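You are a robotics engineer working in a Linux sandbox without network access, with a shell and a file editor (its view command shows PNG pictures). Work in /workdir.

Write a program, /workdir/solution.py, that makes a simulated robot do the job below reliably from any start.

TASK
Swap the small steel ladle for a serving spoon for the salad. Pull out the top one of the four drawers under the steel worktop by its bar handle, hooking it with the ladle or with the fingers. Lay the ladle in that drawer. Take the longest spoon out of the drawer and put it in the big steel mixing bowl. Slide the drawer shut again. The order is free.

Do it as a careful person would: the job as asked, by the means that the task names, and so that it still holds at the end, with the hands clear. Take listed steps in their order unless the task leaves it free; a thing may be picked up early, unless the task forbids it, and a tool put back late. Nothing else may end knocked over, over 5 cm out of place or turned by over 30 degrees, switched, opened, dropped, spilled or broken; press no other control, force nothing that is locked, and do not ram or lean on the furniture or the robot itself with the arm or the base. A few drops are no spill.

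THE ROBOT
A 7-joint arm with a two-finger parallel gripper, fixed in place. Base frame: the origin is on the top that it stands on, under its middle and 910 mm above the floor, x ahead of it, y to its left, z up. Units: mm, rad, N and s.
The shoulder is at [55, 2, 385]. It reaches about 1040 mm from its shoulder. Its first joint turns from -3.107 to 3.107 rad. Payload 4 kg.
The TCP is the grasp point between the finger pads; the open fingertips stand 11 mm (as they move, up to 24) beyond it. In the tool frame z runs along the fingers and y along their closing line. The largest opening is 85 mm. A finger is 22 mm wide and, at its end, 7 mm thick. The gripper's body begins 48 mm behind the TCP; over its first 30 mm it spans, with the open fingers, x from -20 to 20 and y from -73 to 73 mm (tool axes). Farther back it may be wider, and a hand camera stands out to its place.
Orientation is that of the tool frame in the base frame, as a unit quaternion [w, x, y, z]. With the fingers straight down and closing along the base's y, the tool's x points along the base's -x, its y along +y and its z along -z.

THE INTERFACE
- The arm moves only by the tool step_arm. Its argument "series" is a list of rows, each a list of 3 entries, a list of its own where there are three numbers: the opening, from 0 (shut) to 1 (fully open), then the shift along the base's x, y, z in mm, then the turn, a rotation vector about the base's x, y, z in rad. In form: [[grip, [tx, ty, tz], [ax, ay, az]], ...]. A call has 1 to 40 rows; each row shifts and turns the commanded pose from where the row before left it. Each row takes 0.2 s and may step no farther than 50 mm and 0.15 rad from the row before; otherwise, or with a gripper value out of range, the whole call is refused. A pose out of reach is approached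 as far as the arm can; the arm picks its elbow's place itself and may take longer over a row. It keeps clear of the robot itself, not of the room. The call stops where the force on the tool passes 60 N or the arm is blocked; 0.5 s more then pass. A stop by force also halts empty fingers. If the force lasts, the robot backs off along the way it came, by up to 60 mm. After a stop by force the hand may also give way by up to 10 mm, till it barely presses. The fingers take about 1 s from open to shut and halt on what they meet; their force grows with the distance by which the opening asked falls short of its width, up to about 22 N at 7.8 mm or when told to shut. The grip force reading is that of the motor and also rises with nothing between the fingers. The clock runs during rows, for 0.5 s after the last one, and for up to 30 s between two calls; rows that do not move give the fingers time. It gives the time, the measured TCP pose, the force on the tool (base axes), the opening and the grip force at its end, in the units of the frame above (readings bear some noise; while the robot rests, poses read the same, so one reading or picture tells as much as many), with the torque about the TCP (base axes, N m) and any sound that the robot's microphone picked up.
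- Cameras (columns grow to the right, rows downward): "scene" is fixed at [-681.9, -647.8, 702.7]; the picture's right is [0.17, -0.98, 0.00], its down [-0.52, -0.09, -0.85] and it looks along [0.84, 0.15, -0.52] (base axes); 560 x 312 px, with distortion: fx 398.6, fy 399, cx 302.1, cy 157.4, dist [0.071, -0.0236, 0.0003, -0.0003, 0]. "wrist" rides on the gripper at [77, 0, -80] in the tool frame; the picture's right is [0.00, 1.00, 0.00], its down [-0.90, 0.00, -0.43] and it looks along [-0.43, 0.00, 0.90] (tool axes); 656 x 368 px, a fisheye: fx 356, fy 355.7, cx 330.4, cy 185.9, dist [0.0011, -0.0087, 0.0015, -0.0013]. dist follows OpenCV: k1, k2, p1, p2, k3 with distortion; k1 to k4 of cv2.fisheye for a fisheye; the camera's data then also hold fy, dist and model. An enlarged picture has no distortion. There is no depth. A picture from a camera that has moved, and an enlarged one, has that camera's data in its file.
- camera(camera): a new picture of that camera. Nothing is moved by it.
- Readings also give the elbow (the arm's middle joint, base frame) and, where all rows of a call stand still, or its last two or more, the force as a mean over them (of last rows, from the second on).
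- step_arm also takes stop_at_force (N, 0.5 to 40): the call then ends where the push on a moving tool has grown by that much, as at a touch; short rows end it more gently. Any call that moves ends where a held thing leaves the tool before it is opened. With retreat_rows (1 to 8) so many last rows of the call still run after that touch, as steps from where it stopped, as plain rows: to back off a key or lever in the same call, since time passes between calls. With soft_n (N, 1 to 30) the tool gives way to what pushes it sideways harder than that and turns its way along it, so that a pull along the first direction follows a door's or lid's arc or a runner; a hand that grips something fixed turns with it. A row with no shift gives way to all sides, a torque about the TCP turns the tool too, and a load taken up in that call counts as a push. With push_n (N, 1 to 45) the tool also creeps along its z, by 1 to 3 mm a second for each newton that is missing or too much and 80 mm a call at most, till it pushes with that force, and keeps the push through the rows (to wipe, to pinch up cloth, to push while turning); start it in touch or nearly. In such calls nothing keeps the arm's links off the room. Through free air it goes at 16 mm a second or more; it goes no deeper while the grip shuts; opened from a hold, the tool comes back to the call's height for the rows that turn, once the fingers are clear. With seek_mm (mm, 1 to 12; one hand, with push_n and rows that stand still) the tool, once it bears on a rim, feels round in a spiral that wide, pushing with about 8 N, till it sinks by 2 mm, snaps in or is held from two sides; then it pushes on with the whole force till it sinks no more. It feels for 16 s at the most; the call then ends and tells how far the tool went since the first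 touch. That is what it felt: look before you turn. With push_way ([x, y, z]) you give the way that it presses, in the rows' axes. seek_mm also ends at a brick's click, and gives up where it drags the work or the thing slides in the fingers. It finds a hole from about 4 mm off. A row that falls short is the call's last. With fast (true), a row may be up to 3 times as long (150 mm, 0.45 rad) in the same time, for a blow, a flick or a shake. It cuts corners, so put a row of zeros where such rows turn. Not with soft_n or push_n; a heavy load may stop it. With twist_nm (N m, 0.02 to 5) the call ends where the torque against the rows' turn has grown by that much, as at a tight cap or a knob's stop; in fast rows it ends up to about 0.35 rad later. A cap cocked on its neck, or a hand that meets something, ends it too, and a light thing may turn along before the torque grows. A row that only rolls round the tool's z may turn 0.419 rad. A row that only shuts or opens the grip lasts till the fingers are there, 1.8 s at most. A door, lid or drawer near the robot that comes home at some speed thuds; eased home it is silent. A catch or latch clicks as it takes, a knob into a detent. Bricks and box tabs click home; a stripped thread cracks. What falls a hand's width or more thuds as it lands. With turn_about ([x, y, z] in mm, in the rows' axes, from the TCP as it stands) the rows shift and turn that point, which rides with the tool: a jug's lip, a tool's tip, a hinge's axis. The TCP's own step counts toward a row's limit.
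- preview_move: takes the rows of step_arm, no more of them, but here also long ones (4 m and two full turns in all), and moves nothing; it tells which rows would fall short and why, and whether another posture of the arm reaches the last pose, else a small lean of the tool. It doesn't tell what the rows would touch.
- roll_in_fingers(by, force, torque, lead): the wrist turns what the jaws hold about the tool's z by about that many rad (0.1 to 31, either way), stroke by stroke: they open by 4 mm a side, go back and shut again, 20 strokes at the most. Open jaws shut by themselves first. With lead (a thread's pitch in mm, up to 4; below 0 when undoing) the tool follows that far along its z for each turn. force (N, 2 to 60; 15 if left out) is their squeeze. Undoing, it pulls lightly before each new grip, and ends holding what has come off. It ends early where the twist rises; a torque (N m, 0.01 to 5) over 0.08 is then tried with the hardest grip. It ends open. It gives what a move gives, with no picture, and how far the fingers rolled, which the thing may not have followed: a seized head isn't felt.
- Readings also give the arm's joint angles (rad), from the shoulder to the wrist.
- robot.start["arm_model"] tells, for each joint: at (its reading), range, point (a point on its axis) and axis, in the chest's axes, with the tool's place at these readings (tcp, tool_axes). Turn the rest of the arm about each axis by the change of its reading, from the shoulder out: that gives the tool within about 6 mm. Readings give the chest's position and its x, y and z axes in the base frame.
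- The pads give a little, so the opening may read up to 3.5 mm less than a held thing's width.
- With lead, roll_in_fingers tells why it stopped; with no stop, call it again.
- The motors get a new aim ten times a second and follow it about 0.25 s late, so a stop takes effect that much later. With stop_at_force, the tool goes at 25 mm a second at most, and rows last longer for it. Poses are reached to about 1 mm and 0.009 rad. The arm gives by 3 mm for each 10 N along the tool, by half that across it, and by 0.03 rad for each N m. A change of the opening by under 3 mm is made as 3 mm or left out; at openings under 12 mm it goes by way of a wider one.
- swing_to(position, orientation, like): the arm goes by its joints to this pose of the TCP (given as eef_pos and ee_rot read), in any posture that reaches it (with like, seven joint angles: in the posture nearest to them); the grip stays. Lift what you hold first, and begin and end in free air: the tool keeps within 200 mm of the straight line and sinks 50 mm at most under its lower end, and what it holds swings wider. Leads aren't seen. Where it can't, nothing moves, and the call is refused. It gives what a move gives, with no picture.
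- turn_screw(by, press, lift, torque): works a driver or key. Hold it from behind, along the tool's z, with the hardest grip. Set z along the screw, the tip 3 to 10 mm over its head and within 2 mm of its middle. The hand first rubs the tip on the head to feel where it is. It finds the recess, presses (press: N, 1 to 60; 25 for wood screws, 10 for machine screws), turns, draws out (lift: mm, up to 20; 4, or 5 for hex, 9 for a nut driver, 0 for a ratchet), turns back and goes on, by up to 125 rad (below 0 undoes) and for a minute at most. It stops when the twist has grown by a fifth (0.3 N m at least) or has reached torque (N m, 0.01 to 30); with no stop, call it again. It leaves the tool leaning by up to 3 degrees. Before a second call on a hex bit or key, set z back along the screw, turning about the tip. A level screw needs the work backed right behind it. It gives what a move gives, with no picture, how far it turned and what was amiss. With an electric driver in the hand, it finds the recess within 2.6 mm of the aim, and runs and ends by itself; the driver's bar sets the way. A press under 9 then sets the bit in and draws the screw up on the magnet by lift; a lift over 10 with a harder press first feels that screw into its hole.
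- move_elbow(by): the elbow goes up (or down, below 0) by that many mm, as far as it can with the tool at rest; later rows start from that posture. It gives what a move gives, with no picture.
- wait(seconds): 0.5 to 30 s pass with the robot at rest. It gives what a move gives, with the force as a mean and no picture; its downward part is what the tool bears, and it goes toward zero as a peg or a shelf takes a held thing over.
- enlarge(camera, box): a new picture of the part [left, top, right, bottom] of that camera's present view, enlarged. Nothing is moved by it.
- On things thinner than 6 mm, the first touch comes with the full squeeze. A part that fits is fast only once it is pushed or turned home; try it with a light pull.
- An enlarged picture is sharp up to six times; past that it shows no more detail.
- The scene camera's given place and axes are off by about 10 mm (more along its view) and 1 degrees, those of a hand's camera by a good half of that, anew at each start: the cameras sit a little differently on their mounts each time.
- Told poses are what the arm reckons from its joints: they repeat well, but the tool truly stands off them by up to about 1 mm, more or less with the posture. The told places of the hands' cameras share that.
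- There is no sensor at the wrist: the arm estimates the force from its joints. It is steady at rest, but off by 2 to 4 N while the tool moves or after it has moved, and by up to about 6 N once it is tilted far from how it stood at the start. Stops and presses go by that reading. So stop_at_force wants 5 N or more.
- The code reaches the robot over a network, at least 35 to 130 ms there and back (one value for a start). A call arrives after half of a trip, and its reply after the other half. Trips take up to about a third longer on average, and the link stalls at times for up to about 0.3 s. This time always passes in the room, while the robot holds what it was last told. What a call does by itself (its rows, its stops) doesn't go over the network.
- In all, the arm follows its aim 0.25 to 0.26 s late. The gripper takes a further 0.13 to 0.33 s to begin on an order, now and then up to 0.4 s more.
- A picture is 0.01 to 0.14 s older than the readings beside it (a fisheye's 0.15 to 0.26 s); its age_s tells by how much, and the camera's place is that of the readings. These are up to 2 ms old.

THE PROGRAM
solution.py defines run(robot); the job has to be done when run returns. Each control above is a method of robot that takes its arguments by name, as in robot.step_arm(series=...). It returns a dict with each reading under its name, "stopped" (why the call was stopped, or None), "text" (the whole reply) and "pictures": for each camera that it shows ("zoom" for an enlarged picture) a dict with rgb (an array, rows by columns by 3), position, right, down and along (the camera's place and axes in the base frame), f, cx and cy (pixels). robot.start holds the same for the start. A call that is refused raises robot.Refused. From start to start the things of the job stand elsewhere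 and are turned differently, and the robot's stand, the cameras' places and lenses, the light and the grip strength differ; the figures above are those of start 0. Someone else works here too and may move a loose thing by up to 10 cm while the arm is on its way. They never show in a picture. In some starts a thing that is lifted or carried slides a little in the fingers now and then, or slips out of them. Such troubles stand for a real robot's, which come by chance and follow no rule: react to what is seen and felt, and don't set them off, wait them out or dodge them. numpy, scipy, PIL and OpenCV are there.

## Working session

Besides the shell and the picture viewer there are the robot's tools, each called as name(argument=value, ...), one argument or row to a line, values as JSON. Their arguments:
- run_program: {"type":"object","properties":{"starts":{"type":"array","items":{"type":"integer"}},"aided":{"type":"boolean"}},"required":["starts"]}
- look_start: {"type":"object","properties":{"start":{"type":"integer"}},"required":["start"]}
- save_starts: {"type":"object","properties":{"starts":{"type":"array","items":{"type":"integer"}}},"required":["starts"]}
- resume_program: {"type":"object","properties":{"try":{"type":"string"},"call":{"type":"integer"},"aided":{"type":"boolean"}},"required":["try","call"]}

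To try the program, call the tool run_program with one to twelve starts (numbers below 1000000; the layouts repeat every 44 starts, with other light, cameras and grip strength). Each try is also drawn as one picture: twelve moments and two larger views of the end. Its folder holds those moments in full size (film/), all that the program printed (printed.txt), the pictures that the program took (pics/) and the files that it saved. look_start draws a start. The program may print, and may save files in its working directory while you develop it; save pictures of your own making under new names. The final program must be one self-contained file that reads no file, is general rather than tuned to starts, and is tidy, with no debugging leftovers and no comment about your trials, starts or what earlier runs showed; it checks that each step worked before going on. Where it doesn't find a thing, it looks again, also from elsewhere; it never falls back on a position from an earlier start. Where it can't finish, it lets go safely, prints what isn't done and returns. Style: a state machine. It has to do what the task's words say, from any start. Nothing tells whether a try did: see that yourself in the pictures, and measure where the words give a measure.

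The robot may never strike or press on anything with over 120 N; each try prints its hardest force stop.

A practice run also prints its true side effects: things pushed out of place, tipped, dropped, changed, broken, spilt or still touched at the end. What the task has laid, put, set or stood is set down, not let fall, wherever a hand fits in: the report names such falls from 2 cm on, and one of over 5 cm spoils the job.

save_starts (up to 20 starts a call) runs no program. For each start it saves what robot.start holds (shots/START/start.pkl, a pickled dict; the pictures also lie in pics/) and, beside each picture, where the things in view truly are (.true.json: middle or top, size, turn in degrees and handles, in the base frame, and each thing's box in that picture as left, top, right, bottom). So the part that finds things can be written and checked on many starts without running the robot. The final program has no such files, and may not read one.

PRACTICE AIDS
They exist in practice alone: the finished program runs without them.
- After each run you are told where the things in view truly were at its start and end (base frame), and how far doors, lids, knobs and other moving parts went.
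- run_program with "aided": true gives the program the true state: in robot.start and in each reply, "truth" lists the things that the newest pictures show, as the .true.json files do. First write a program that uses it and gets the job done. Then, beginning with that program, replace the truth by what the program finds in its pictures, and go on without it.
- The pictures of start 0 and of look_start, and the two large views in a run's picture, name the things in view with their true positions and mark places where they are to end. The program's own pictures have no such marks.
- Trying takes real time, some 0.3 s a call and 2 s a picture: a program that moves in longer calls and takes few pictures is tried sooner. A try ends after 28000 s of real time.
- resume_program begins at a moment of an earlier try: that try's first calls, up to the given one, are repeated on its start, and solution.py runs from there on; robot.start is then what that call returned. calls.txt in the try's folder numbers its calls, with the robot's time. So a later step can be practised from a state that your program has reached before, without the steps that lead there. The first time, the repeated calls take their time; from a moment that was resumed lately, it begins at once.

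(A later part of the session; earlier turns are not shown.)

run_program(
  starts=[221,225,269,176,216,205,187,206,211,179,186,209],
  aided=true,
)

```text
start 221: the program ran to its end; ended at 370 s after 179 calls; force stops 0; side effects: none; picture: runs/026_start221/film.png
truly, at the start (base frame, mm): top drawer middle [370.0, 549.0, -131.0], slid to 0.0 (shut 0.0, open 475.0); sauce ladle middle [617.0, 583.0, 30.0], turned 173.0 degrees; steel mixing bowl middle [280.0, 279.0, 63.0], turned -136.0 degrees
truly, at the end (base frame, mm): top drawer middle [370.0, 549.0, -131.0], slid to 0.0 (shut 0.0, open 475.0); serving spoon middle [232.0, 311.0, 84.0], turned -22.0 degrees; steel mixing bowl middle [280.0, 279.0, 63.0], turned -136.0 degrees; toaster oven temperature dial middle [141.0, 597.0, 192.0], turned to 0.0 degrees (shut 0.0, open 270.0); toaster oven door middle [-25.0, 451.0, 143.0], turned to -0.0 degrees (shut 0.0, open 88.0)
truly, parts that move: top drawer slides from 0 (shut) to 475 (open) mm: 0 at the start, 0 to 467.4 on the way, 0 at the end; toaster oven temperature dial turns from 0 (shut) to 270 (open) degrees: 0 at the start, 0 to 0 on the way, 0 at the end; toaster oven door turns from 0 (shut) to 88 (open) degrees: -0 at the start, -0 to -0 on the way, -0 at the end; toaster oven timer dial turns from 0 (shut) to 270 (open) degrees: 0 at the start, 0 to 0 on the way, 0 at the end; second drawer slides from 0 (shut) to 475 (open) mm: 0 at the start, 0 to 0 on the way, 0 at the end; third drawer slides from 0 (shut) to 475 (open) mm: 0 at the start, 0 to 0 on the way, 0 at the end; induction hob heat dial turns from 210 (shut) to 0 (open) degrees: 210 at the start, 210 to 210 on the way, 210 at the end
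Done.

start 225: the program ran to its end; ended at 392 s after 193 calls; force stops 0; side effects: none; picture: runs/026_start225/film.png
truly, at the start (base frame, mm): top drawer middle [700.0, 127.0, -131.0], slid to 0.0 (shut 0.0, open 475.0); sauce ladle middle [788.0, -6.0, 30.0], turned 108.0 degrees; steel mixing bowl middle [425.0, 31.0, 63.0], turned -157.0 degrees
truly, at the end (base frame, mm): top drawer middle [700.0, 127.0, -131.0], slid to -0.0 (shut 0.0, open 475.0); serving spoon middle [470.0, 68.0, 84.0], turned -140.0 degrees; steel mixing bowl middle [425.0, 31.0, 63.0], turned -157.0 degrees; toaster oven door middle [351.0, 337.0, 143.0], turned to -0.0 degrees (shut 0.0, open 88.0); toaster oven temperature dial middle [572.0, 323.0, 192.0], turned to 0.0 degrees (shut 0.0, open 270.0)
truly, parts that move: top drawer slides from 0 (shut) to 475 (open) mm: 0 at the start, 0 to 414.7 on the way, -0 at the end; toaster oven temperature dial turns from 0 (shut) to 270 (open) degrees: 0 at the start, 0 to 0 on the way, 0 at the end; toaster oven door turns from 0 (shut) to 88 (open) degrees: -0 at the start, -0 to -0 on the way, -0 at the end; toaster oven timer dial turns from 0 (shut) to 270 (open) degrees: 0 at the start, 0 to 0 on the way, 0 at the end; second drawer slides from 0 (shut) to 475 (open) mm: 0 at the start, 0 to 0 on the way, 0 at the end; third drawer slides from 0 (shut) to 475 (open) mm: 0 at the start, 0 to 0 on the way, 0 at the end
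TAKE_LADLE: the ladle is not between the fingers
Done.

start 269: the program ran to its end; ended at 857 s after 410 calls; force stops 0; side effects: none; picture: runs/026_start269/film.png
truly, at the start (base frame, mm): top drawer middle [700.0, 127.0, -131.0], slid to 0.0 (shut 0.0, open 475.0); sauce ladle middle [788.0, -6.0, 30.0], turned 108.0 degrees; steel mixing bowl middle [425.0, 31.0, 63.0], turned -157.0 degrees
truly, at the end (base frame, mm): top drawer middle [700.0, 127.0, -131.0], slid to 0.0 (shut 0.0, open 475.0); steel mixing bowl middle [425.0, 31.0, 63.0], turned -157.0 degrees; toaster oven door middle [351.0, 337.0, 143.0], turned to -0.0 degrees (shut 0.0, open 88.0); toaster oven temperature dial middle [572.0, 323.0, 192.0], turned to 0.0 degrees (shut 0.0, open 270.0)
truly, parts that move: top drawer slides from 0 (shut) to 475 (open) mm: 0 at the start, 0 to 416.6 on the way, 0 at the end; toaster oven temperature dial turns from 0 (shut) to 270 (open) degrees: 0 at the start, 0 to 0 on the way, 0 at the end; toaster oven door turns from 0 (shut) to 88 (open) degrees: -0 at the start, -0 to -0 on the way, -0 at the end; toaster oven timer dial turns from 0 (shut) to 270 (open) degrees: 0 at the start, 0 to 0 on the way, 0 at the end; second drawer slides from 0 (shut) to 475 (open) mm: 0 at the start, 0 to 0 on the way, 0 at the end; third drawer slides from 0 (shut) to 475 (open) mm: 0 at the start, 0 to 0 on the way, 0 at the end
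? take_spoon find_lying 14 11 [4.   0.66 0.  ]
? take_spoon find_lying 15 12 [8.   0.68 0.37]
? take_spoon find_lying 16 999 [12.    0.39  0.33]
TAKE_SPOON: the spoon is no longer to be seen
? take_spoon find_lying 21 999 [17.    0.47  0.33]
? take_spoon find_lying 22 999 [12.    0.41  0.34]
? take_spoon find_lying 23 999 [9.   0.46 0.36]
? take_spoon find_lying 24 999 [12.    0.37  0.29]
? take_spoon find_lying 25 999 [17.    0.43  0.28]
? take_spoon find_lying 26 999 [12.    0.38  0.32]
TAKE_SPOON: the longest spoon is not to be seen
? take_spoon find_lying 35 999 [17.    0.47  0.32]
? take_spoon find_lying 36 999 [12.    0.37  0.37]
? take_spoon find_lying 37 999 [9.   0.44 0.34]
? take_spoon find_lying 38 999 [12.    0.39  0.3 ]
? take_spoon find_lying 39 999 [17.    0.41  0.38]
? take_spoon find_lying 40 999 [12.    0.36  0.33]
TAKE_SPOON: the longest spoon is not to be seen
? take_spoon find_lying 49 999 [17.    0.46  0.32]
? take_spoon find_lying 50 999 [12.    0.42  0.34]
? take_spoon find_lying 51 999 [9.   0.46 0.36]
? take_spoon find_lying 52 999 [12.    0.41  0.31]
? take_spoon find_lying 53 999 [17.    0.42  0.27]
? take_spoon find_lying 54 999 [12.    0.42  0.36]
TAKE_SPOON: the longest spoon is not to be seen
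? take_spoon find_lying 63 999 [17.    0.47  0.33]
? take_spoon find_lying 64 999 [12.    0.41  0.32]
? take_spoon find_lying 65 999 [9.   0.44 0.35]
? take_spoon find_lying 66 999 [12.    0.38  0.31]
? take_spoon find_lying 67 999 [17.    0.4   0.27]
? take_spoon find_lying 68 999 [12.    0.4   0.34]
TAKE_SPOON: the longest spoon is not to be seen
? take_ladle find_lying 74 28 [9.   0.62 0.  ]
Not done: the longest spoon is not in the bowl.

start 176: the program ran to its end; ended at 339 s after 164 calls; force stops 0; side effects: none; picture: runs/026_start176/film.png
truly, at the start (base frame, mm): top drawer middle [549.0, -370.0, -131.0], slid to 0.0 (shut 0.0, open 475.0); sauce ladle middle [613.0, -463.0, 30.0], turned 138.0 degrees; steel mixing bowl middle [254.0, -158.0, 63.0], turned 144.0 degrees
truly, at the end (base frame, mm): top drawer middle [549.0, -370.0, -131.0], slid to -0.0 (shut 0.0, open 475.0); serving spoon middle [194.0, -175.0, 85.0], turned 13.0 degrees; steel mixing bowl middle [254.0, -158.0, 63.0], turned 143.0 degrees; toaster oven door middle [451.0, 25.0, 143.0], turned to -0.0 degrees (shut 0.0, open 88.0); toaster oven temperature dial middle [597.0, -140.0, 192.0], turned to 0.0 degrees (shut 0.0, open 270.0)
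truly, parts that move: top drawer slides from 0 (shut) to 475 (open) mm: 0 at the start, 0 to 399.5 on the way, -0 at the end; toaster oven temperature dial turns from 0 (shut) to 270 (open) degrees: 0 at the start, 0 to 0 on the way, 0 at the end; toaster oven door turns from 0 (shut) to 88 (open) degrees: -0 at the start, -0 to -0 on the way, -0 at the end; toaster oven timer dial turns from 0 (shut) to 270 (open) degrees: 0 at the start, 0 to 0 on the way, 0 at the end; second drawer slides from 0 (shut) to 475 (open) mm: 0 at the start, 0 to 0 on the way, 0 at the end; third drawer slides from 0 (shut) to 475 (open) mm: 0 at the start, 0 to 0 on the way, 0 at the end; induction hob heat dial turns from 210 (shut) to 0 (open) degrees: 210 at the start, 210 to 210 on the way, 210 at the end
Done.

start 216: the program ran to its end; ended at 334 s after 158 calls; force stops 0; side effects: none; picture: runs/026_start216/film.png
truly, at the start (base frame, mm): top drawer middle [650.0, 127.0, -131.0], slid to 0.0 (shut 0.0, open 475.0); sauce ladle middle [853.0, 20.0, 30.0], turned -97.0 degrees; steel mixing bowl middle [520.0, 40.0, 63.0], turned 0.0 degrees
truly, at the end (base frame, mm): top drawer middle [650.0, 127.0, -131.0], slid to -0.0 (shut 0.0, open 475.0); serving spoon middle [487.0, 95.0, 86.0], turned -59.0 degrees; steel mixing bowl middle [520.0, 40.0, 63.0], turned 0.0 degrees; toaster oven temperature dial middle [522.0, 323.0, 192.0], turned to 0.0 degrees (shut 0.0, open 270.0); toaster oven timer dial middle [522.0, 323.0, 94.0], turned to 0.0 degrees (shut 0.0, open 270.0); toaster oven door middle [301.0, 337.0, 143.0], turned to -0.0 degrees (shut 0.0, open 88.0)
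truly, parts that move: top drawer slides from 0 (shut) to 475 (open) mm: 0 at the start, 0 to 454.5 on the way, -0 at the end; toaster oven temperature dial turns from 0 (shut) to 270 (open) degrees: 0 at the start, 0 to 0 on the way, 0 at the end; toaster oven door turns from 0 (shut) to 88 (open) degrees: -0 at the start, -0 to -0 on the way, -0 at the end; toaster oven timer dial turns from 0 (shut) to 270 (open) degrees: 0 at the start, 0 to 0 on the way, 0 at the end; second drawer slides from 0 (shut) to 475 (open) mm: 0 at the start, 0 to 0 on the way, 0 at the end; third drawer slides from 0 (shut) to 475 (open) mm: 0 at the start, 0 to 0 on the way, 0 at the end
Done.

start 205: the program ran to its end; ended at 373 s after 176 calls; force stops 0; side effects: none; picture: runs/026_start205/film.png
truly, at the start (base frame, mm): top drawer middle [650.0, 127.0, -131.0], slid to 0.0 (shut 0.0, open 475.0); sauce ladle middle [965.0, 9.0, 30.0], turned -140.0 degrees; steel mixing bowl middle [520.0, 40.0, 63.0], turned 0.0 degrees; toaster oven temperature dial middle [522.0, 323.0, 192.0], turned to 0.0 degrees (shut 0.0, open 270.0); toaster oven door middle [301.0, 337.0, 143.0], turned to -0.0 degrees (shut 0.0, open 88.0); toaster oven timer dial middle [522.0, 323.0, 94.0], turned to 0.0 degrees (shut 0.0, open 270.0)
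truly, at the end (base frame, mm): top drawer middle [650.0, 127.0, -131.0], slid to 0.0 (shut 0.0, open 475.0); serving spoon middle [577.0, 40.0, 83.0], turned 174.0 degrees; steel mixing bowl middle [520.0, 40.0, 63.0], turned 0.0 degrees; toaster oven temperature dial middle [522.0, 323.0, 192.0], turned to 0.0 degrees (shut 0.0, open 270.0); toaster oven timer dial middle [522.0, 323.0, 94.0], turned to 0.0 degrees (shut 0.0, open 270.0); toaster oven door middle [301.0, 337.0, 143.0], turned to -0.0 degrees (shut 0.0, open 88.0)
truly, parts that move: top drawer slides from 0 (shut) to 475 (open) mm: 0 at the start, 0 to 455.8 on the way, 0 at the end; toaster oven temperature dial turns from 0 (shut) to 270 (open) degrees: 0 at the start, 0 to 0 on the way, 0 at the end; toaster oven door turns from 0 (shut) to 88 (open) degrees: -0 at the start, -0 to -0 on the way, -0 at the end; toaster oven timer dial turns from 0 (shut) to 270 (open) degrees: 0 at the start, 0 to 0 on the way, 0 at the end; second drawer slides from 0 (shut) to 475 (open) mm: 0 at the start, 0 to 0 on the way, 0 at the end; third drawer slides from 0 (shut) to 475 (open) mm: 0 at the start, 0 to 0 on the way, 0 at the end
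Done.

start 187: the program ran to its end; ended at 317 s after 157 calls; force stops 0; side effects: none; picture: runs/026_start187/film.png
truly, at the start (base frame, mm): top drawer middle [650.0, -127.0, -131.0], slid to 0.0 (shut 0.0, open 475.0); sauce ladle middle [581.0, -28.0, 30.0], turned 128.0 degrees; steel mixing bowl middle [885.0, -25.0, 63.0], turned -90.0 degrees
truly, at the end (base frame, mm): serving spoon middle [944.0, -27.0, 84.0], turned 179.0 degrees; steel mixing bowl middle [885.0, -25.0, 63.0], turned -90.0 degrees; toaster oven temperature dial middle [778.0, -323.0, 192.0], turned to 0.0 degrees (shut 0.0, open 270.0); toaster oven timer dial middle [778.0, -323.0, 94.0], turned to 0.0 degrees (shut 0.0, open 270.0); toaster oven door middle [999.0, -337.0, 143.0], turned to -0.0 degrees (shut 0.0, open 88.0)
truly, parts that move: top drawer slides from 0 (shut) to 475 (open) mm: 0 at the start, 0 to 451.5 on the way, 0 at the end; toaster oven temperature dial turns from 0 (shut) to 270 (open) degrees: 0 at the start, 0 to 0 on the way, 0 at the end; toaster oven timer dial turns from 0 (shut) to 270 (open) degrees: 0 at the start, 0 to 0 on the way, 0 at the end; toaster oven door turns from 0 (shut) to 88 (open) degrees: -0 at the start, -0 to -0 on the way, -0 at the end; second drawer slides from 0 (shut) to 475 (open) mm: 0 at the start, 0 to 0 on the way, 0 at the end; third drawer slides from 0 (shut) to 475 (open) mm: 0 at the start, 0 to 0 on the way, 0 at the end; induction hob heat dial turns from 210 (shut) to 0 (open) degrees: 210 at the start, 210 to 210 on the way, 210 at the end
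Done.

start 206: the program ran to its end; ended at 398 s after 188 calls; force stops 0; side effects: none; picture: runs/026_start206/film.png
truly, at the start (base frame, mm): top drawer middle [229.0, 408.0, -131.0], slid to 0.0 (shut 0.0, open 475.0); sauce ladle middle [478.0, 498.0, 30.0], turned 87.0 degrees; steel mixing bowl middle [272.0, 276.0, 63.0], turned -140.0 degrees
truly, at the end (base frame, mm): top drawer middle [229.0, 408.0, -131.0], slid to 0.0 (shut 0.0, open 475.0); serving spoon middle [225.0, 309.0, 83.0], turned -22.0 degrees; steel mixing bowl middle [272.0, 276.0, 63.0], turned -140.0 degrees; toaster oven temperature dial middle [-1.0, 455.0, 192.0], turned to 0.0 degrees (shut 0.0, open 270.0); toaster oven timer dial middle [-1.0, 455.0, 94.0], turned to 0.0 degrees (shut 0.0, open 270.0)
truly, parts that move: top drawer slides from 0 (shut) to 475 (open) mm: 0 at the start, 0 to 467.2 on the way, 0 at the end; toaster oven temperature dial turns from 0 (shut) to 270 (open) degrees: 0 at the start, 0 to 0 on the way, 0 at the end; toaster oven door turns from 0 (shut) to 88 (open) degrees: -0 at the start, -0 to -0 on the way, -0 at the end; toaster oven timer dial turns from 0 (shut) to 270 (open) degrees: 0 at the start, 0 to 0 on the way, 0 at the end; second drawer slides from 0 (shut) to 475 (open) mm: 0 at the start, 0 to 0 on the way, 0 at the end; third drawer slides from 0 (shut) to 475 (open) mm: 0 at the start, 0 to 0 on the way, 0 at the end
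TAKE_LADLE: the ladle is not between the fingers
Done.

start 211: the program ran to its end; ended at 347 s after 164 calls; force stops 0; side effects: none; picture: runs/026_start211/film.png
truly, at the start (base frame, mm): top drawer middle [550.0, -127.0, -131.0], slid to 0.0 (shut 0.0, open 475.0); sauce ladle middle [455.0, 28.0, 30.0], turned -12.0 degrees; steel mixing bowl middle [853.0, -141.0, 63.0], turned 119.0 degrees
truly, at the end (base frame, mm): top drawer middle [550.0, -127.0, -131.0], slid to 0.0 (shut 0.0, open 475.0); serving spoon middle [910.0, -132.0, 84.0], turned -169.0 degrees; steel mixing bowl middle [853.0, -141.0, 63.0], turned 119.0 degrees; toaster oven temperature dial middle [678.0, -323.0, 192.0], turned to 0.0 degrees (shut 0.0, open 270.0); toaster oven door middle [899.0, -337.0, 143.0], turned to -0.0 degrees (shut 0.0, open 88.0); toaster oven timer dial middle [678.0, -323.0, 94.0], turned to 0.0 degrees (shut 0.0, open 270.0); toaster oven middle [860.0, -497.0, 130.0], turned 180.0 degrees; tongs middle [600.0, -301.0, 15.0], turned -89.0 degrees
truly, parts that move: top drawer slides from 0 (shut) to 475 (open) mm: 0 at the start, 0 to 462.9 on the way, 0 at the end; toaster oven temperature dial turns from 0 (shut) to 270 (open) degrees: 0 at the start, 0 to 0 on the way, 0 at the end; toaster oven timer dial turns from 0 (shut) to 270 (open) degrees: 0 at the start, 0 to 0 on the way, 0 at the end; toaster oven door turns from 0 (shut) to 88 (open) degrees: -0 at the start, -0 to -0 on the way, -0 at the end; second drawer slides from 0 (shut) to 475 (open) mm: 0 at the start, 0 to 0 on the way, 0 at the end; third drawer slides from 0 (shut) to 475 (open) mm: 0 at the start, 0 to 0 on the way, 0 at the end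; induction hob heat dial turns from 210 (shut) to 0 (open) degrees: 210 at the start, 210 to 210 on the way, 210 at the end
? find_things fit_edge 2 5 
Done.

start 179: the program ran to its end; ended at 373 s after 182 calls; force stops 0; side effects: none; picture: runs/026_start179/film.png
truly, at the start (base frame, mm): top drawer middle [650.0, 77.0, -131.0], slid to 0.0 (shut 0.0, open 475.0); sauce ladle middle [749.0, -15.0, 30.0], turned -62.0 degrees; steel mixing bowl middle [520.0, -10.0, 63.0], turned 0.0 degrees; toaster oven door middle [301.0, 287.0, 143.0], turned to -0.0 degrees (shut 0.0, open 88.0)
truly, at the end (base frame, mm): top drawer middle [650.0, 77.0, -131.0], slid to 0.0 (shut 0.0, open 475.0); serving spoon middle [471.0, -52.0, 86.0], turned 39.0 degrees; steel mixing bowl middle [520.0, -10.0, 63.0], turned 0.0 degrees; toaster oven temperature dial middle [522.0, 273.0, 192.0], turned to 0.0 degrees (shut 0.0, open 270.0); toaster oven timer dial middle [522.0, 273.0, 94.0], turned to 0.0 degrees (shut 0.0, open 270.0); toaster oven door middle [301.0, 287.0, 143.0], turned to -0.0 degrees (shut 0.0, open 88.0)
truly, parts that move: top drawer slides from 0 (shut) to 475 (open) mm: 0 at the start, 0 to 401.4 on the way, 0 at the end; toaster oven door turns from 0 (shut) to 88 (open) degrees: -0 at the start, -0 to -0 on the way, -0 at the end; toaster oven temperature dial turns from 0 (shut) to 270 (open) degrees: 0 at the start, 0 to 0 on the way, 0 at the end; toaster oven timer dial turns from 0 (shut) to 270 (open) degrees: 0 at the start, 0 to 0 on the way, 0 at the end; second drawer slides from 0 (shut) to 475 (open) mm: 0 at the start, 0 to 0 on the way, 0 at the end; third drawer slides from 0 (shut) to 475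 (open) mm: 0 at the start, 0 to 0 on the way, 0 at the end
TAKE_LADLE: the ladle is not between the fingers
? lay_ladle find_lying 23 12 [21.    0.51  0.3 ]
Done.

start 186: the program ran to its end; ended at 884 s after 429 calls; force stops 0; side effects: none; picture: runs/026_start186/film.png
truly, at the start (base frame, mm): top drawer middle [650.0, -127.0, -131.0], slid to 0.0 (shut 0.0, open 475.0); sauce ladle middle [347.0, 36.0, 30.0], turned 21.0 degrees; steel mixing bowl middle [780.0, -40.0, 63.0], turned 180.0 degrees
truly, at the end (base frame, mm): top drawer middle [650.0, -127.0, -131.0], slid to 0.0 (shut 0.0, open 475.0); steel mixing bowl middle [829.0, -31.0, 63.0], turned 180.0 degrees; toaster oven temperature dial middle [778.0, -323.0, 192.0], turned to 0.0 degrees (shut 0.0, open 270.0); toaster oven timer dial middle [778.0, -323.0, 94.0], turned to 0.0 degrees (shut 0.0, open 270.0)
truly, parts that move: top drawer slides from 0 (shut) to 475 (open) mm: 0 at the start, 0 to 454.6 on the way, 0 at the end; toaster oven temperature dial turns from 0 (shut) to 270 (open) degrees: 0 at the start, 0 to 0 on the way, 0 at the end; toaster oven timer dial turns from 0 (shut) to 270 (open) degrees: 0 at the start, 0 to 0 on the way, 0 at the end; toaster oven door turns from 0 (shut) to 88 (open) degrees: -0 at the start, -0 to -0 on the way, -0 at the end; second drawer slides from 0 (shut) to 475 (open) mm: 0 at the start, 0 to 0 on the way, 0 at the end; third drawer slides from 0 (shut) to 475 (open) mm: 0 at the start, 0 to 0 on the way, 0 at the end
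? find_things fit_edge 2 6 
? take_spoon find_lying 14 999 [17.    0.4   0.22]
? take_spoon find_lying 15 999 [12.    0.44  0.21]
? take_spoon find_lying 16 999 [9.   0.22 0.22]
? take_spoon find_lying 17 999 [17.    0.17  0.14]
TAKE_SPOON: the longest spoon is not to be seen
? take_spoon find_lying 25 999 [17.    0.41  0.2 ]
? take_spoon find_lying 26 999 [12.    0.44  0.21]
? take_spoon find_lying 27 999 [9.   0.22 0.22]
? take_spoon find_lying 28 999 [17.    0.19  0.15]
TAKE_SPOON: the longest spoon is not to be seen
? take_spoon find_lying 36 999 [17.    0.41  0.21]
? take_spoon find_lying 37 999 [12.    0.38  0.24]
? take_spoon find_lying 38 999 [9.   0.23 0.22]
? take_spoon find_lying 39 999 [17.    0.16  0.14]
TAKE_SPOON: the longest spoon is not to be seen
? take_spoon find_lying 46 999 [17.    0.43  0.2 ]
? take_spoon find_lying 47 999 [12.    0.4   0.21]
? take_spoon find_lying 48 999 [9.   0.22 0.21]
? take_spoon find_lying 49 999 [17.    0.19  0.13]
TAKE_SPOON: the longest spoon is not to be seen
? take_spoon find_lying 57 999 [17.    0.42  0.22]
? take_spoon find_lying 58 999 [12.    0.38  0.18]
? take_spoon find_lying 59 999 [9.   0.23 0.21]
? take_spoon find_lying 60 999 [17.    0.17  0.14]
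TAKE_SPOON: the longest spoon is not to be seen
? lay_ladle find_lying 67 29 [21.    0.54  0.36]
? lay_ladle find_lying 68 29 [21.    0.56  0.35]
? lay_ladle find_lying 70 29 [21.    0.57  0.36]
? lay_ladle find_lying 71 29 [9.   0.58 0.  ]
Not done: the longest spoon is not in the bowl.

start 209: the program ran to its end; ended at 299 s after 149 calls; force stops 0; side effects: none; picture: runs/026_start209/film.png
truly, at the start (base frame, mm): top drawer middle [299.0, 479.0, -131.0], slid to 0.0 (shut 0.0, open 475.0); sauce ladle middle [458.0, 584.0, 30.0], turned 61.0 degrees; steel mixing bowl middle [173.0, 225.0, 65.0], turned -144.0 degrees
truly, at the end (base frame, mm): top drawer middle [299.0, 479.0, -131.0], slid to -0.0 (shut 0.0, open 475.0); serving spoon middle [123.0, 245.0, 88.0], turned -15.0 degrees; steel mixing bowl middle [178.0, 234.0, 66.0], turned -146.0 degrees; toaster oven temperature dial middle [70.0, 526.0, 192.0], turned to 0.0 degrees (shut 0.0, open 270.0); toaster oven door middle [-96.0, 381.0, 143.0], turned to -0.0 degrees (shut 0.0, open 88.0)
truly, parts that move: top drawer slides from 0 (shut) to 475 (open) mm: 0 at the start, 0 to 466.2 on the way, -0 at the end; toaster oven temperature dial turns from 0 (shut) to 270 (open) degrees: 0 at the start, 0 to 0 on the way, 0 at the end; toaster oven door turns from 0 (shut) to 88 (open) degrees: -0 at the start, -0 to -0 on the way, -0 at the end; second drawer slides from 0 (shut) to 475 (open) mm: 0 at the start, 0 to 0 on the way, 0 at the end; third drawer slides from 0 (shut) to 475 (open) mm: 0 at the start, 0 to 0 on the way, 0 at the end; toaster oven timer dial turns from 0 (shut) to 270 (open) degrees: 0 at the start, 0 to 0 on the way, 0 at the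 end
? find_things fit_edge 2 5 
Done.
```

```bash
cd /workdir; ls; ls dev; wc -l dev/p_*.py; cat dev/p_see.py
```

```text
dev
pics
runs
shots
solution.py
start0
R12
R8
aid1.py
base.py
build.sh
chk.py
collect.py
edit.py
elb.py
ev.py
evl.py
fake.py
kf.py
lib.py
m.png
m1.png
m2.png
m3.png
mont.py
mv.py
overview.py
p_job.py
p_job_v3.py
p_motion.py
p_motion_v3.py
p_plan.py
p_plan_old.py
p_plan_v2.py
p_plan_v3.py
p_see.py
p_see_v1.py
p_see_v3.py
probe.py
probe2.py
rep.py
samples.py
seeit.py
seeit2.py
show.py
sp.py
spy.py
t_plan.py
t_pull.py
trk.py
truth.py
vis.py
wrap.py
   474 dev/p_job.py
   431 dev/p_job_v3.py
   273 dev/p_motion.py
   261 dev/p_motion_v3.py
   407 dev/p_plan.py
   129 dev/p_plan_old.py
   293 dev/p_plan_v2.py
   354 dev/p_plan_v3.py
   445 dev/p_see.py
   390 dev/p_see_v1.py
   415 dev/p_see_v3.py
  3872 total


NOTES = []
NOTE = NOTES.append
# ---------------------------------------------------------------- pictures

class Outline:
    """Points along curves, each with the curve's direction there and the number of the part that it belongs to."""

    def __init__(self, *parts, spacing=4.0):
        rows = []
        for number, curves in enumerate(parts):
            for curve in map(np.array, curves):
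                run = np.append(0, np.cumsum(np.linalg.norm(np.diff(curve, axis=0), axis=1)))
                marks = np.linspace(0, run[-1], int(run[-1] / spacing) + 2)
                knots = np.column_stack([np.interp(marks, run, column) for column in curve.T])
                steps = np.diff(knots, axis=0)
                rows.append(np.column_stack([knots[1:] - steps / 2, steps / np.linalg.norm(steps, axis=1)[:, None],
                                             np.full(len(steps), number)]))
        rows = np.vstack(rows).astype(np.float32)
        self.points, self.tangents = rows[:, :3], rows[:, 3:6]
        self.members = np.float32(rows[:, 6:] == np.arange(len(parts)))


def edge_tensor(image):
    """The gradient at twice its angle, so that both sides of a line add up; its length is the edge's energy."""
    gx, gy = (cv2.Scharr(image, cv2.CV_32F, *order) / 32 for order in ((1, 0), (0, 1)))
    tensor = cv2.GaussianBlur(np.dstack([(gx * gx - gy * gy).mean(2), (2 * gx * gy).mean(2)]), (0, 0), 0.6)
    return tensor, np.linalg.norm(tensor, axis=2)


class Picture:
    """A picture of the hand camera, turned into a field that tells where sharp edges are and how they run."""

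    def __init__(self, data, mount, opening):
        self.data = data
        self.told_axes = np.column_stack([data[name] for name in ("right", "down", "along")])
        self.R = self.told_axes @ CAMERA_AXES.T
        self.p = data["position"] - self.R @ CAMERA_PLACE
        self.set_mount(mount)
        light = cv2.GaussianBlur(np.log(data["rgb"].astype(np.float32) + 12), (0, 0), 0.7)
        self.texture = np.clip((light - cv2.GaussianBlur(light, (0, 0), 3)).mean(2), -0.1, 0.1)
        tensor, energy = edge_tensor(light)
        _, detail = edge_tensor(light - 0.85 * cv2.GaussianBlur(light, (0, 0), 1.9))
        self.sharpness = detail / (detail + max(6 * np.median(detail), 1e-4))
        field = tensor * (self.sharpness / (cv2.dilate(energy, np.ones((3, 3))) + 1e-9))[..., None]
        self.fields = {0: np.dstack([field, np.ones_like(energy)])}
        if opening is not None:
            self.hide_fingers(opening)

    def set_mount(self, mount):
        """Corrects the camera's told place by a shift and by a turn about the TCP, both in its own axes."""
        spin = Rotation.from_rotvec(self.told_axes @ mount[3:]).as_matrix()
        self.eye = np.float32(self.p + spin @ (self.data["position"] + self.told_axes @ mount[:3] - self.p))
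        self.axes = np.float32(spin @ self.told_axes)

    def project(self, points):
        data = self.data
        x, y, z = np.moveaxis((np.asarray(points, np.float32) - self.eye) @ self.axes, -1, 0)
        if data.get("model") == "fisheye":
            off_axis = np.hypot(x, y) + 1e-6
            angle = np.arctan2(off_axis, z)
            scale = angle * np.polyval(np.float32([*data["dist"][::-1], 1]), angle * angle) / off_axis
        else:
            scale = 1 / np.maximum(z, 1e-3)
        return data["cx"] + data["f"] * x * scale, data["cy"] + data.get("fy", data["f"]) * y * scale

    def ground(self, height):
        """Where the ray of each pixel of an enlarged picture comes down to this height."""
        v, u = np.indices(self.sharpness.shape, np.float32)
        rays = np.dstack([u - self.data["cx"], v - self.data["cy"], np.full_like(u, self.data["f"])]) @ self.axes.T
        return self.eye + rays * ((height - self.eye[2]) / np.minimum(rays[..., 2:], -1e-3))

    def only(self, mask):
        """A copy of the picture with all but these pixels out of view."""
        part = copy.copy(self)
        part.fields = {0: self.fields[0] * mask[..., None]}
        return part

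    def hide_fingers(self, opening):
        covered, half, tip = np.zeros(self.sharpness.shape, np.uint8), opening / 2, tip_reach(opening)
        for side, box in itertools.product((1, -1), (((-13, 13), (half - 1.5, half + 13), (tip - 40, tip + 1)),
                                                     ((-20, 20), (half - 8, half + 32), (tip - 64, tip - 34)))):
            corners = self.project(self.p + np.array(list(itertools.product(*box))) * [1, side, 1] @ self.R.T)
            cv2.fillConvexPoly(covered, cv2.convexHull(np.int32(np.clip(np.column_stack(corners), -1e4, 1e4))), 1)
        self.fields = self.only(covered == 0).fields

    def sample(self, image, u, v):
        u, v, shape = np.float32(u).reshape(-1, u.shape[-1]), np.float32(v).reshape(-1, u.shape[-1]), u.shape
        chunks = [cv2.remap(image, u[i:i + 30000], v[i:i + 30000], cv2.INTER_LINEAR) for i in range(0, len(u), 30000)]
        return np.concatenate(chunks).reshape(shape + image.shape[2:])

    def edges_near(self, points):
        """Whether sharp edges show close to each of these points."""
        strength = cv2.GaussianBlur(np.hypot(*np.moveaxis(self.fields[0], -1, 0)[:2]), (0, 0), 5)
        return self.sample(cv2.dilate(strength, np.ones((9, 9))), *self.project(points[None] + 10 * UP))[0] > 0.12

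    def agreement(self, points, tangents, blur=0):
        """How well, from -1 to 1, an edge runs along each point's tangent, and whether the point is in view."""
        if blur not in self.fields:
            gain = np.float32([1 + blur / 2, 1 + blur / 2, 1])
            self.fields[blur] = np.clip(cv2.GaussianBlur(self.fields[0], (0, 0), blur) * gain, -1, 1)
        u, v = self.project(points)
        du, dv = np.subtract(self.project(points + tangents), (u, v))
        a, b, seen = np.moveaxis(self.sample(self.fields[blur], u, v), -1, 0)
        return (a * (dv * dv - du * du) - b * 2 * du * dv) / (du * du + dv * dv + 1e-9), seen


def climb(score, start, steps):
    """The nearest peak of score, and its height."""
    start, steps = np.array(start, float), np.array(steps, float)
    simplex = np.vstack([np.zeros(len(start)), np.eye(len(start))])
    best = optimize.minimize(lambda x: -score(start + x * steps), simplex[0], method="Nelder-Mead",
                             options=dict(initial_simplex=simplex, xatol=0.05, fatol=1e-3, maxfev=300))
    return start + best.x * steps, -best.fun


def highest(found):
    return max(found, key=lambda peak: peak[1])


def peaks(scores, places, apart, count):
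    """The indices of the best scores whose places lie apart from each other."""
    found, left = [], np.array(scores, float)
    while len(found) < count and np.isfinite(left.max(initial=-np.inf)):
        found.append(int(np.argmax(left)))
        left[np.linalg.norm(places - places[found[-1]], axis=1) < apart] = -np.inf
    return found


def match(pictures, model, origins, axes, slack=0.0, least_seen=0.6):
    """For each origin, how well each part of a model placed there shows, give or take slack mm.

    A model gives its outline for the way to the eye. A part counts as poorer where less than the share
    least_seen of it is in view.
    """
    origins, total, seen = np.reshape(origins, (-1, 1, 3)), 0, 0
    for picture in pictures:
        to_eye = picture.eye - origins.mean(axis=(0, 1))
        outline = model(*np.round(unit(to_eye) @ axes, 1))
        blur = np.round(2 * slack * picture.data["f"] / np.linalg.norm(to_eye)) / 2
        found = picture.agreement(np.float32(origins + outline.points @ axes.T), np.float32(outline.tangents @ axes.T), blur)
        shares = np.array(found) @ (outline.members / outline.members.sum(axis=0))
        total, seen = total + shares[0], seen + shares[1]
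    return total / np.maximum(seen, least_seen)


# ---------------------------------------------------------------- how the things look

@functools.lru_cache(maxsize=None)
def finger_model(*_):
    return Outline([np.array(edge) * [1, side, 1] for side in (1, -1) for edge in (
        [(11, 48.8, -25), (11, 48.8, 5)], [(11, 43.75, -25), (11, 43.75, 5)], [(-11.2, 42.5, -22), (-11.2, 42.5, 5)],
        [(8.8, 43.5, 10.3), (8.8, 48, 10.3)], [(6, 42.5, 11.1), (-6, 42.5, 11.1)], [(11, 44, -26.5), (11, 48, -26.5)])],
        spacing=2)


@functools.lru_cache(maxsize=None)
def edge_model(*_):
    """The bright line on the worktop's rounded edge."""
    return Outline([[(-900, EDGE + 2.4, 0), (900, EDGE + 2.4, 0)]], spacing=12)


@functools.lru_cache(maxsize=None)
def bar_model(*toward):
    """The streaks along a bar handle and its posts, and the places beside and beyond it where none should be."""
    x, y = np.eye(3)[:2]
    across_bar, across_post = unit(np.cross(x, toward)), unit(np.cross(y, toward))

    def along_bar(offsets, start, end):
        return [[offset * across_bar + side * u * x for u in (start, end)] for offset in offsets for side in (1, -1)]

    return Outline(along_bar((-6, -3, 0, 3, 6), 0, 98),
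                   [[side * 80 * x + offset * across_post + v * y for v in (9, 38)]
                    for offset in (-4, 0, 4) for side in (1, -1)],
                   along_bar((-10, 10), 0, 98), along_bar((-4, 0, 4), 106, 140), spacing=8)


@functools.lru_cache(maxsize=None)
def bowl_model(*_):
    return Outline(*([circle(z * UP, UP, radius)] for radius, z in ((129.5, 123.5), (122, 124), (57, 4))), spacing=10)


def arc(ring, keep):
    """The stretch of a closed curve whose points are marked."""
    first = np.argmax(keep & ~np.roll(keep, 1))
    return np.roll(ring, -first, axis=0)[:keep.sum()]


@functools.lru_cache(maxsize=None)
def utensil_model(shape, spacing, *toward):
    """The outer and inner half of the handle, the head's far contour and its rim, and where a longer thing would go on."""
    marks = np.linspace(*shape.handle[[0, -1], 0], 13)
    outer, inner = shape.sides(marks[:7], toward), shape.sides(marks[6:], toward)
    flat = np.float32(shape.head @ axes_from(toward, [1, 0, 0.01])[:, :2])
    hull = cv2.convexHull(flat, returnPoints=False)[:, 0]
    contour = arc(shape.head[hull], flat[hull, 0] > flat[:, 0].min() + 0.2 * np.ptp(flat[:, 0]))
    rim = shape.rim if np.dot(shape.inward, toward) < 0.05 else arc(shape.rim, (shape.rim - shape.tips[1]) @ toward > -1)
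    return Outline(outer + [[side[0] - [3, 0, 0] for side in outer]], inner, [contour], [rim],
                   [[side[0] + u * unit(side[0] - side[-1]) for u in (18, 45)] for side in outer], spacing=spacing)


def rate_bar(pictures, frame, places, slack):
    bar, posts, beside, beyond = match(pictures, bar_model, frame.origin + places @ frame.axes.T, frame.axes, slack).T
    return 0.6 * bar + 0.4 * posts - 0.25 * np.maximum(beside, 0) - 0.3 * np.maximum(beyond, 0)


def rate_utensil(picture, thing, slack, shifts=0.0):
    model = functools.partial(utensil_model, thing.shape, 3 + 4 * slack)
    parts = match([picture], model, thing.origin + shifts, thing.axes, slack)
    return (parts[:, :4].mean(axis=1) + parts[:, :3].min(axis=1)) / 2 - 0.3 * np.maximum(parts[:, 4], 0)


def unhidden(picture, room, height):
    """The part of a picture that shows the top at this height, with no furniture or bowl in the way."""
    def ground(z):
        return np.moveaxis(room.frame.local(picture.ground(z)), -1, 0)[:2]

    if height < FLOOR / 2:
        mask = (ground(0)[1] < EDGE - 3) & (ground(-38)[1] < EDGE - 3) & (ground(-43)[1] > 62 - room.pulled)
        for x, y in (ground(FLOOR), ground(WALL_TOP)):
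            mask &= (np.abs(x) < HALF_WIDTH - 4) & (y + room.pulled > FRONT_WALL + 4) & (y + room.pulled < BACK_WALL - 7)
    else:
        mask = np.abs(ground(0)[1] - EDGE) > 7
    if room.bowl is not None:
        for radius, z in BOWL_PROFILE[2:]:
            mask &= np.linalg.norm((picture.ground(z) - room.bowl.top)[..., :2], axis=2) > radius + 4
    return picture.only(mask)


# ---------------------------------------------------------------- finding things

MAYBE, LIKELY, SURE = 0.38, 0.48, 0.57      # how well a utensil shows


def find_mount(pictures):
    """How the hand camera sits off its told place, from where the open fingers show in its pictures."""
    def score(shifts, roll, slack=0.0):
        total = 0
        for picture in pictures:
            picture.set_mount([0, 0, 0, 0, 0, roll])
            total = total + match([picture], finger_model, picture.p - shifts @ picture.told_axes.T, picture.R, slack)[:, 0]
        return total / len(pictures)

    shifts = grid((-14, 15), (-14, 15), (-20, 21, 2))
    best, quality = highest(climb(lambda x: score(x[:3], x[3])[0], [*shifts[i], roll], [0.5, 0.5, 1, 0.005])
                            for i in peaks(score(shifts, 0.0, 0.45), shifts, 3, 2) for roll in (-0.01, 0, 0.01))
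    return np.array([*best[:3], 0, 0, best[3]])


def find_turn(ahead, spun, aside, mount):
    """The mount with the turn that makes pictures from one spot agree: one downwards, one spun round, one to the side."""
    points = (ahead.eye * [1, 1, 0] + grid((-360, 360, 4), (-360, 360, 4), (0, 1))).reshape(180, 180, 3)

    def likeness(other, angles):
        views = []
        for picture in (ahead, other):
            picture.set_mount([*mount[:3], *angles])
            views.append(picture.sample(picture.texture * picture.fields[0][..., 2], *picture.project(points)))
        a, b = (view * (views[0] * views[1] != 0) for view in views)
        return np.sum(a * b) / np.sqrt(np.sum(a * a) * np.sum(b * b) + 1e-9)

    tilts = grid((-0.033, 0.034, 0.003), (-0.033, 0.034, 0.003))
    tilt, _ = climb(lambda x: likeness(spun, [*x, 0]), max(tilts, key=lambda x: likeness(spun, [*x, 0])), [0.001] * 2)
    roll = max(np.arange(-0.035, 0.035, 0.0005), key=lambda x: likeness(aside, [*tilt, x]))
    NOTE([mount[5], likeness(spun, [*tilt, roll]), likeness(aside, [*tilt, roll])])
    return np.array([*mount[:3], *tilt, roll])


def rate_edge(pictures, frame, offsets, slack):
    origins = frame.origin + np.reshape(offsets, (-1, 1)) * frame.y
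    return np.array([match([picture], edge_model, origins, frame.axes, slack)[:, 0] for picture in pictures])


def find_edge(pictures):
    """A frame at the long straight edge of the top that the robot stands on, or None."""
    def score(angle, offsets, slack):
        shares = rate_edge(pictures, Frame([0, 0], heading(angle)), offsets, slack)
        return (shares.mean(axis=0) + shares.min(axis=0)) / 2

    lines = grid((0, 2 * np.pi, 0.012), (-350, -60, 3))
    scores = np.concatenate([score(angle, np.unique(lines[:, 1]), 2.0) for angle in np.unique(lines[:, 0])])
    (angle, offset), quality = highest(climb(lambda x: score(*x, 1.0)[0], lines[i], [0.005, 2])
                                       for i in peaks(scores, lines * [500, 1], 8, 6))
    NOTE(quality)
    return Frame(offset * heading(angle), heading(angle)) if quality > 0.1 else None


def fit_edge(pictures, frame):
    """The frame, shifted and turned to where the worktop's edge shows in pictures taken from over the top."""
    def moved(angle, offset):
        return Frame(frame.at(0, offset, 0), turn(UP, angle) @ frame.y)

    best = np.zeros(2)
    for slack in (3.0, 1.5, 0.7):
        best, _ = climb(lambda x: rate_edge(pictures, moved(*x), 0.0, slack).mean(), best, [0.002 * slack, slack])
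    return moved(*best)


def find_drawers(picture, frame):
    """How far along the counter the stack of four drawers is, from their bar handles; or None."""
    middle = frame.local(picture.eye)[0]
    places = grid((middle - 560, middle + 560, 2), (-10, 11, 2), (BAR_HEIGHT, BAR_HEIGHT + 1))
    scores = np.concatenate([np.mean([rate_bar([picture], frame, part - below * DRAWER_PITCH * UP, 1.0)
                                      for below in range(4)], axis=0) for part in np.array_split(places, 10)])
    NOTE([round(float(scores[i]),2) for i in peaks(scores,places,30,3)])
    return places[scores.argmax(), 0] if scores.max() > 0.23 else None


def find_pull(picture, frame):
    """How far the top drawer is out, from where its bar shows; or None."""
    places = grid((-490, 15, 1), (-8, 9, 2), (BAR_HEIGHT, BAR_HEIGHT + 1))[:, [1, 0, 2]]
    scores = np.concatenate([rate_bar([picture], frame, part, 0.7) for part in np.array_split(places, 20)])
    NOTE([round(float(scores[i]),2) for i in peaks(scores,places,30,2)])
    return -places[scores.argmax(), 1] if scores.max() > 0.38 else None


def find_bowl(pictures, room):
    """The mixing bowl on the worktop, or None."""
    def score(feet, axes, slack):
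        return match(pictures, bowl_model, feet, axes, slack) @ [0.5, 0.3, 0.2]

    def fit(place):
        def rate(x, slack):
            bowl = Bowl(x[:2], x[2:])
            return score(bowl.foot, bowl.axes, slack)[0] - 0.5 * np.hypot(*x[2:])

        best = [*place[:2], 0, 0]
        for slack in (3.0, 1.0):
            best, quality = climb(lambda x: rate(x, slack), best, slack * np.array([2, 2, 0.015, 0.015]))
        return Bowl(best[:2], best[2:]), quality

    places = room.frame.origin + grid((-650, 651, 5), (50, 420, 5), (0, 1)) @ room.frame.axes.T
    bowl, quality = highest(fit(places[i]) for i in peaks(score(places, np.eye(3), 3.0), places, 8, 5))
    NOTE([quality, np.degrees(np.arccos(bowl.axes[2,2]))])
    return bowl if quality > 0.35 else None


def bowl_shows(picture, room):
    """Whether the bowl's rim, of which little may be in view, runs where it is thought to be."""
    feet = room.bowl.foot + grid((-6, 7, 2), (-6, 7, 2), (0, 1))
    quality = match([picture], bowl_model, feet, room.bowl.axes, 1.5, least_seen=0.12)[:, :2].mean(axis=1).max()
    NOTE(quality)
    return quality > 0.3


def fit_lying(picture, shape, place, bearing, roll):
    """The utensil lying about like this that shows best, and how well it does."""
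    def posed(x):
        return Utensil.lying(shape, place + [x[0], x[1], 0], bearing + x[2], roll + 0.45 * np.tanh(x[3]))

    def rate(x, slack):
        return rate_utensil(picture, posed(x), slack)[0] - shape.roll_cost * abs(roll + 0.45 * np.tanh(x[3]))

    best = np.zeros(4)
    for slack in (2.5, 1.0):
        best, quality = climb(lambda x: rate(x, slack), best, slack * np.array([1, 1, 0.01, 0.2]))
    return posed(best), quality


def rate_places(picture, shape, places, bearing, roll, slack):
    return rate_utensil(picture, Utensil.lying(shape, np.zeros(3), bearing, roll), slack, places[:, None])


def settle(picture, shape, place, bearing, roll):
    """The best of the ways of lying close to this one, and its score."""
    places = place + grid((-18, 19, 3), (-7.5, 8, 2.5), (0, 1)) @ turn(UP, bearing).T
    bearings = bearing + np.radians(np.arange(-5, 6, 2))
    scores = np.array([rate_places(picture, shape, places, other, roll, 1.7) for other in bearings])
    i, j = np.unravel_index(scores.argmax(), scores.shape)
    return (places[j], bearings[i], roll), scores.max()


def best_apart(guesses, count):
    """The best ways of lying that differ from each other, out of these pairs of a way and its score."""
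    marks = np.array([[*place, *(100 * heading(bearing)), 20 * roll] for (place, bearing, roll), _ in guesses])
    return [guesses[i][0] for i in peaks([score for _, score in guesses], marks, 15, count)]


def scan_for(picture, shape, places, rolls):
    """The best fits in a picture of a utensil that lies over one of these places."""
    places, guesses = places[picture.edges_near(places)], []
    for roll, bearing in itertools.product(rolls if len(places) else (), np.radians(np.arange(0, 360, 6))):
        scores = rate_places(picture, shape, places, bearing, roll, 3.5)
        guesses += [((places[i], bearing, roll), scores[i]) for i in peaks(scores, places, 30, 3)]
    guesses = [settle(picture, shape, *guess) for guess in best_apart(guesses, 30 * len(rolls))]
    return [fit_lying(picture, shape, *guess) for guess in best_apart(guesses, 4)]


def find_lying(shape, pictures, room, height, expected=None):
    """The likeliest utensil of this shape on the worktop or on the drawer's floor, and how well it shows."""
    pictures, frame, fits = [unhidden(picture, room, height) for picture in pictures], room.frame, [(None, 0.0)]
    if expected is not None:
        (x, y, _), bearing, _ = expected.rest()
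        fits += [fit_lying(picture, shape, *settle(picture, shape, np.array([x, y, height]), bearing, roll)[0])
                 for picture in pictures for roll in itertools.chain(*shape.rolls)]
    reach = ((-250, 251, 7), (FRONT_WALL - room.pulled, BACK_WALL - room.pulled, 7)) if height < 0 else (
        (-650, 651, 7), (EDGE, 340, 7))
    places = frame.origin + grid(*reach, (height, height + 1)) @ frame.axes.T
    for rolls in shape.rolls:
        if highest(fits)[1] < SURE:
            fits += [fit for picture in pictures for fit in scan_for(picture, shape, places, rolls)]
    thing, quality = highest(fits)
    NOTE([len(fits),round(float(quality),2),round(float(max([q for t, q in fits if t is None or np.abs(t.origin - thing.origin).max() > 50])),2)])
    return thing, quality


def find_in_bowl(picture, room):
    """The spoon that leans in the bowl, or None."""
    def moved(thing, x):
        return Utensil(SPOON, thing.origin + x[:3], thing.axes @ Rotation.from_rotvec(x[3:]).as_matrix())

    def fit(thing):
        best, quality = climb(lambda x: rate_utensil(picture, moved(thing, x), 1.5)[0], np.zeros(6),
                              [3, 3, 3, 0.15, 0.04, 0.03])
        return moved(thing, best), quality

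    guesses = [room.bowl.holding(leaning_spoon(lean, roll, skew), bearing)
               for lean, roll, skew, bearing in itertools.product(
                   (0.5, 0.6, 0.67, 0.78), (0,), (-0.15, -0.07, 0, 0.07, 0.15), np.arange(0, 6.28, 0.06))]
    scores = [rate_utensil(picture, thing, 3.5)[0] for thing in guesses]
    thing, quality = highest(fit(guesses[i]) for i in peaks(scores, np.array([g.ends().ravel() for g in guesses]), 15, 4))
    NOTE(quality)
    return thing if quality > 0.3 else None


class FloorMap:
    """How far each place of the open drawer's floor is from anything that lies there, or from what is not seen."""
    CELL = 2.0

    def __init__(self, pictures, room):
        self.corner = np.array([-HALF_WIDTH, FRONT_WALL - room.pulled])
        xs, ys = np.arange(self.corner[0], HALF_WIDTH, self.CELL), np.arange(self.corner[1], EDGE, self.CELL)
        cells = np.stack([*np.meshgrid(xs, ys, indexing="ij"), np.full((len(xs), len(ys)), FLOOR + 6)], axis=-1)
        seen, taken = np.zeros((2, len(xs), len(ys)), bool)
        for picture in (unhidden(picture, room, FLOOR) for picture in pictures):
            pixels = picture.project(room.frame.origin + cells @ room.frame.axes.T)
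            field = picture.fields[0]
            seen |= picture.sample(field[..., 2], *pixels) > 0.9
            taken |= picture.sample(cv2.GaussianBlur(np.hypot(field[..., 0], field[..., 1]), (0, 0), 2), *pixels) > 0.2
        self.distances = ndimage.distance_transform_edt(np.pad(seen & ~taken, 1))[1:-1, 1:-1] * self.CELL

    def gap(self, places):
        cells = np.moveaxis((places - self.corner) / self.CELL, -1, 0)
        return ndimage.map_coordinates(self.distances, cells, order=0)
```

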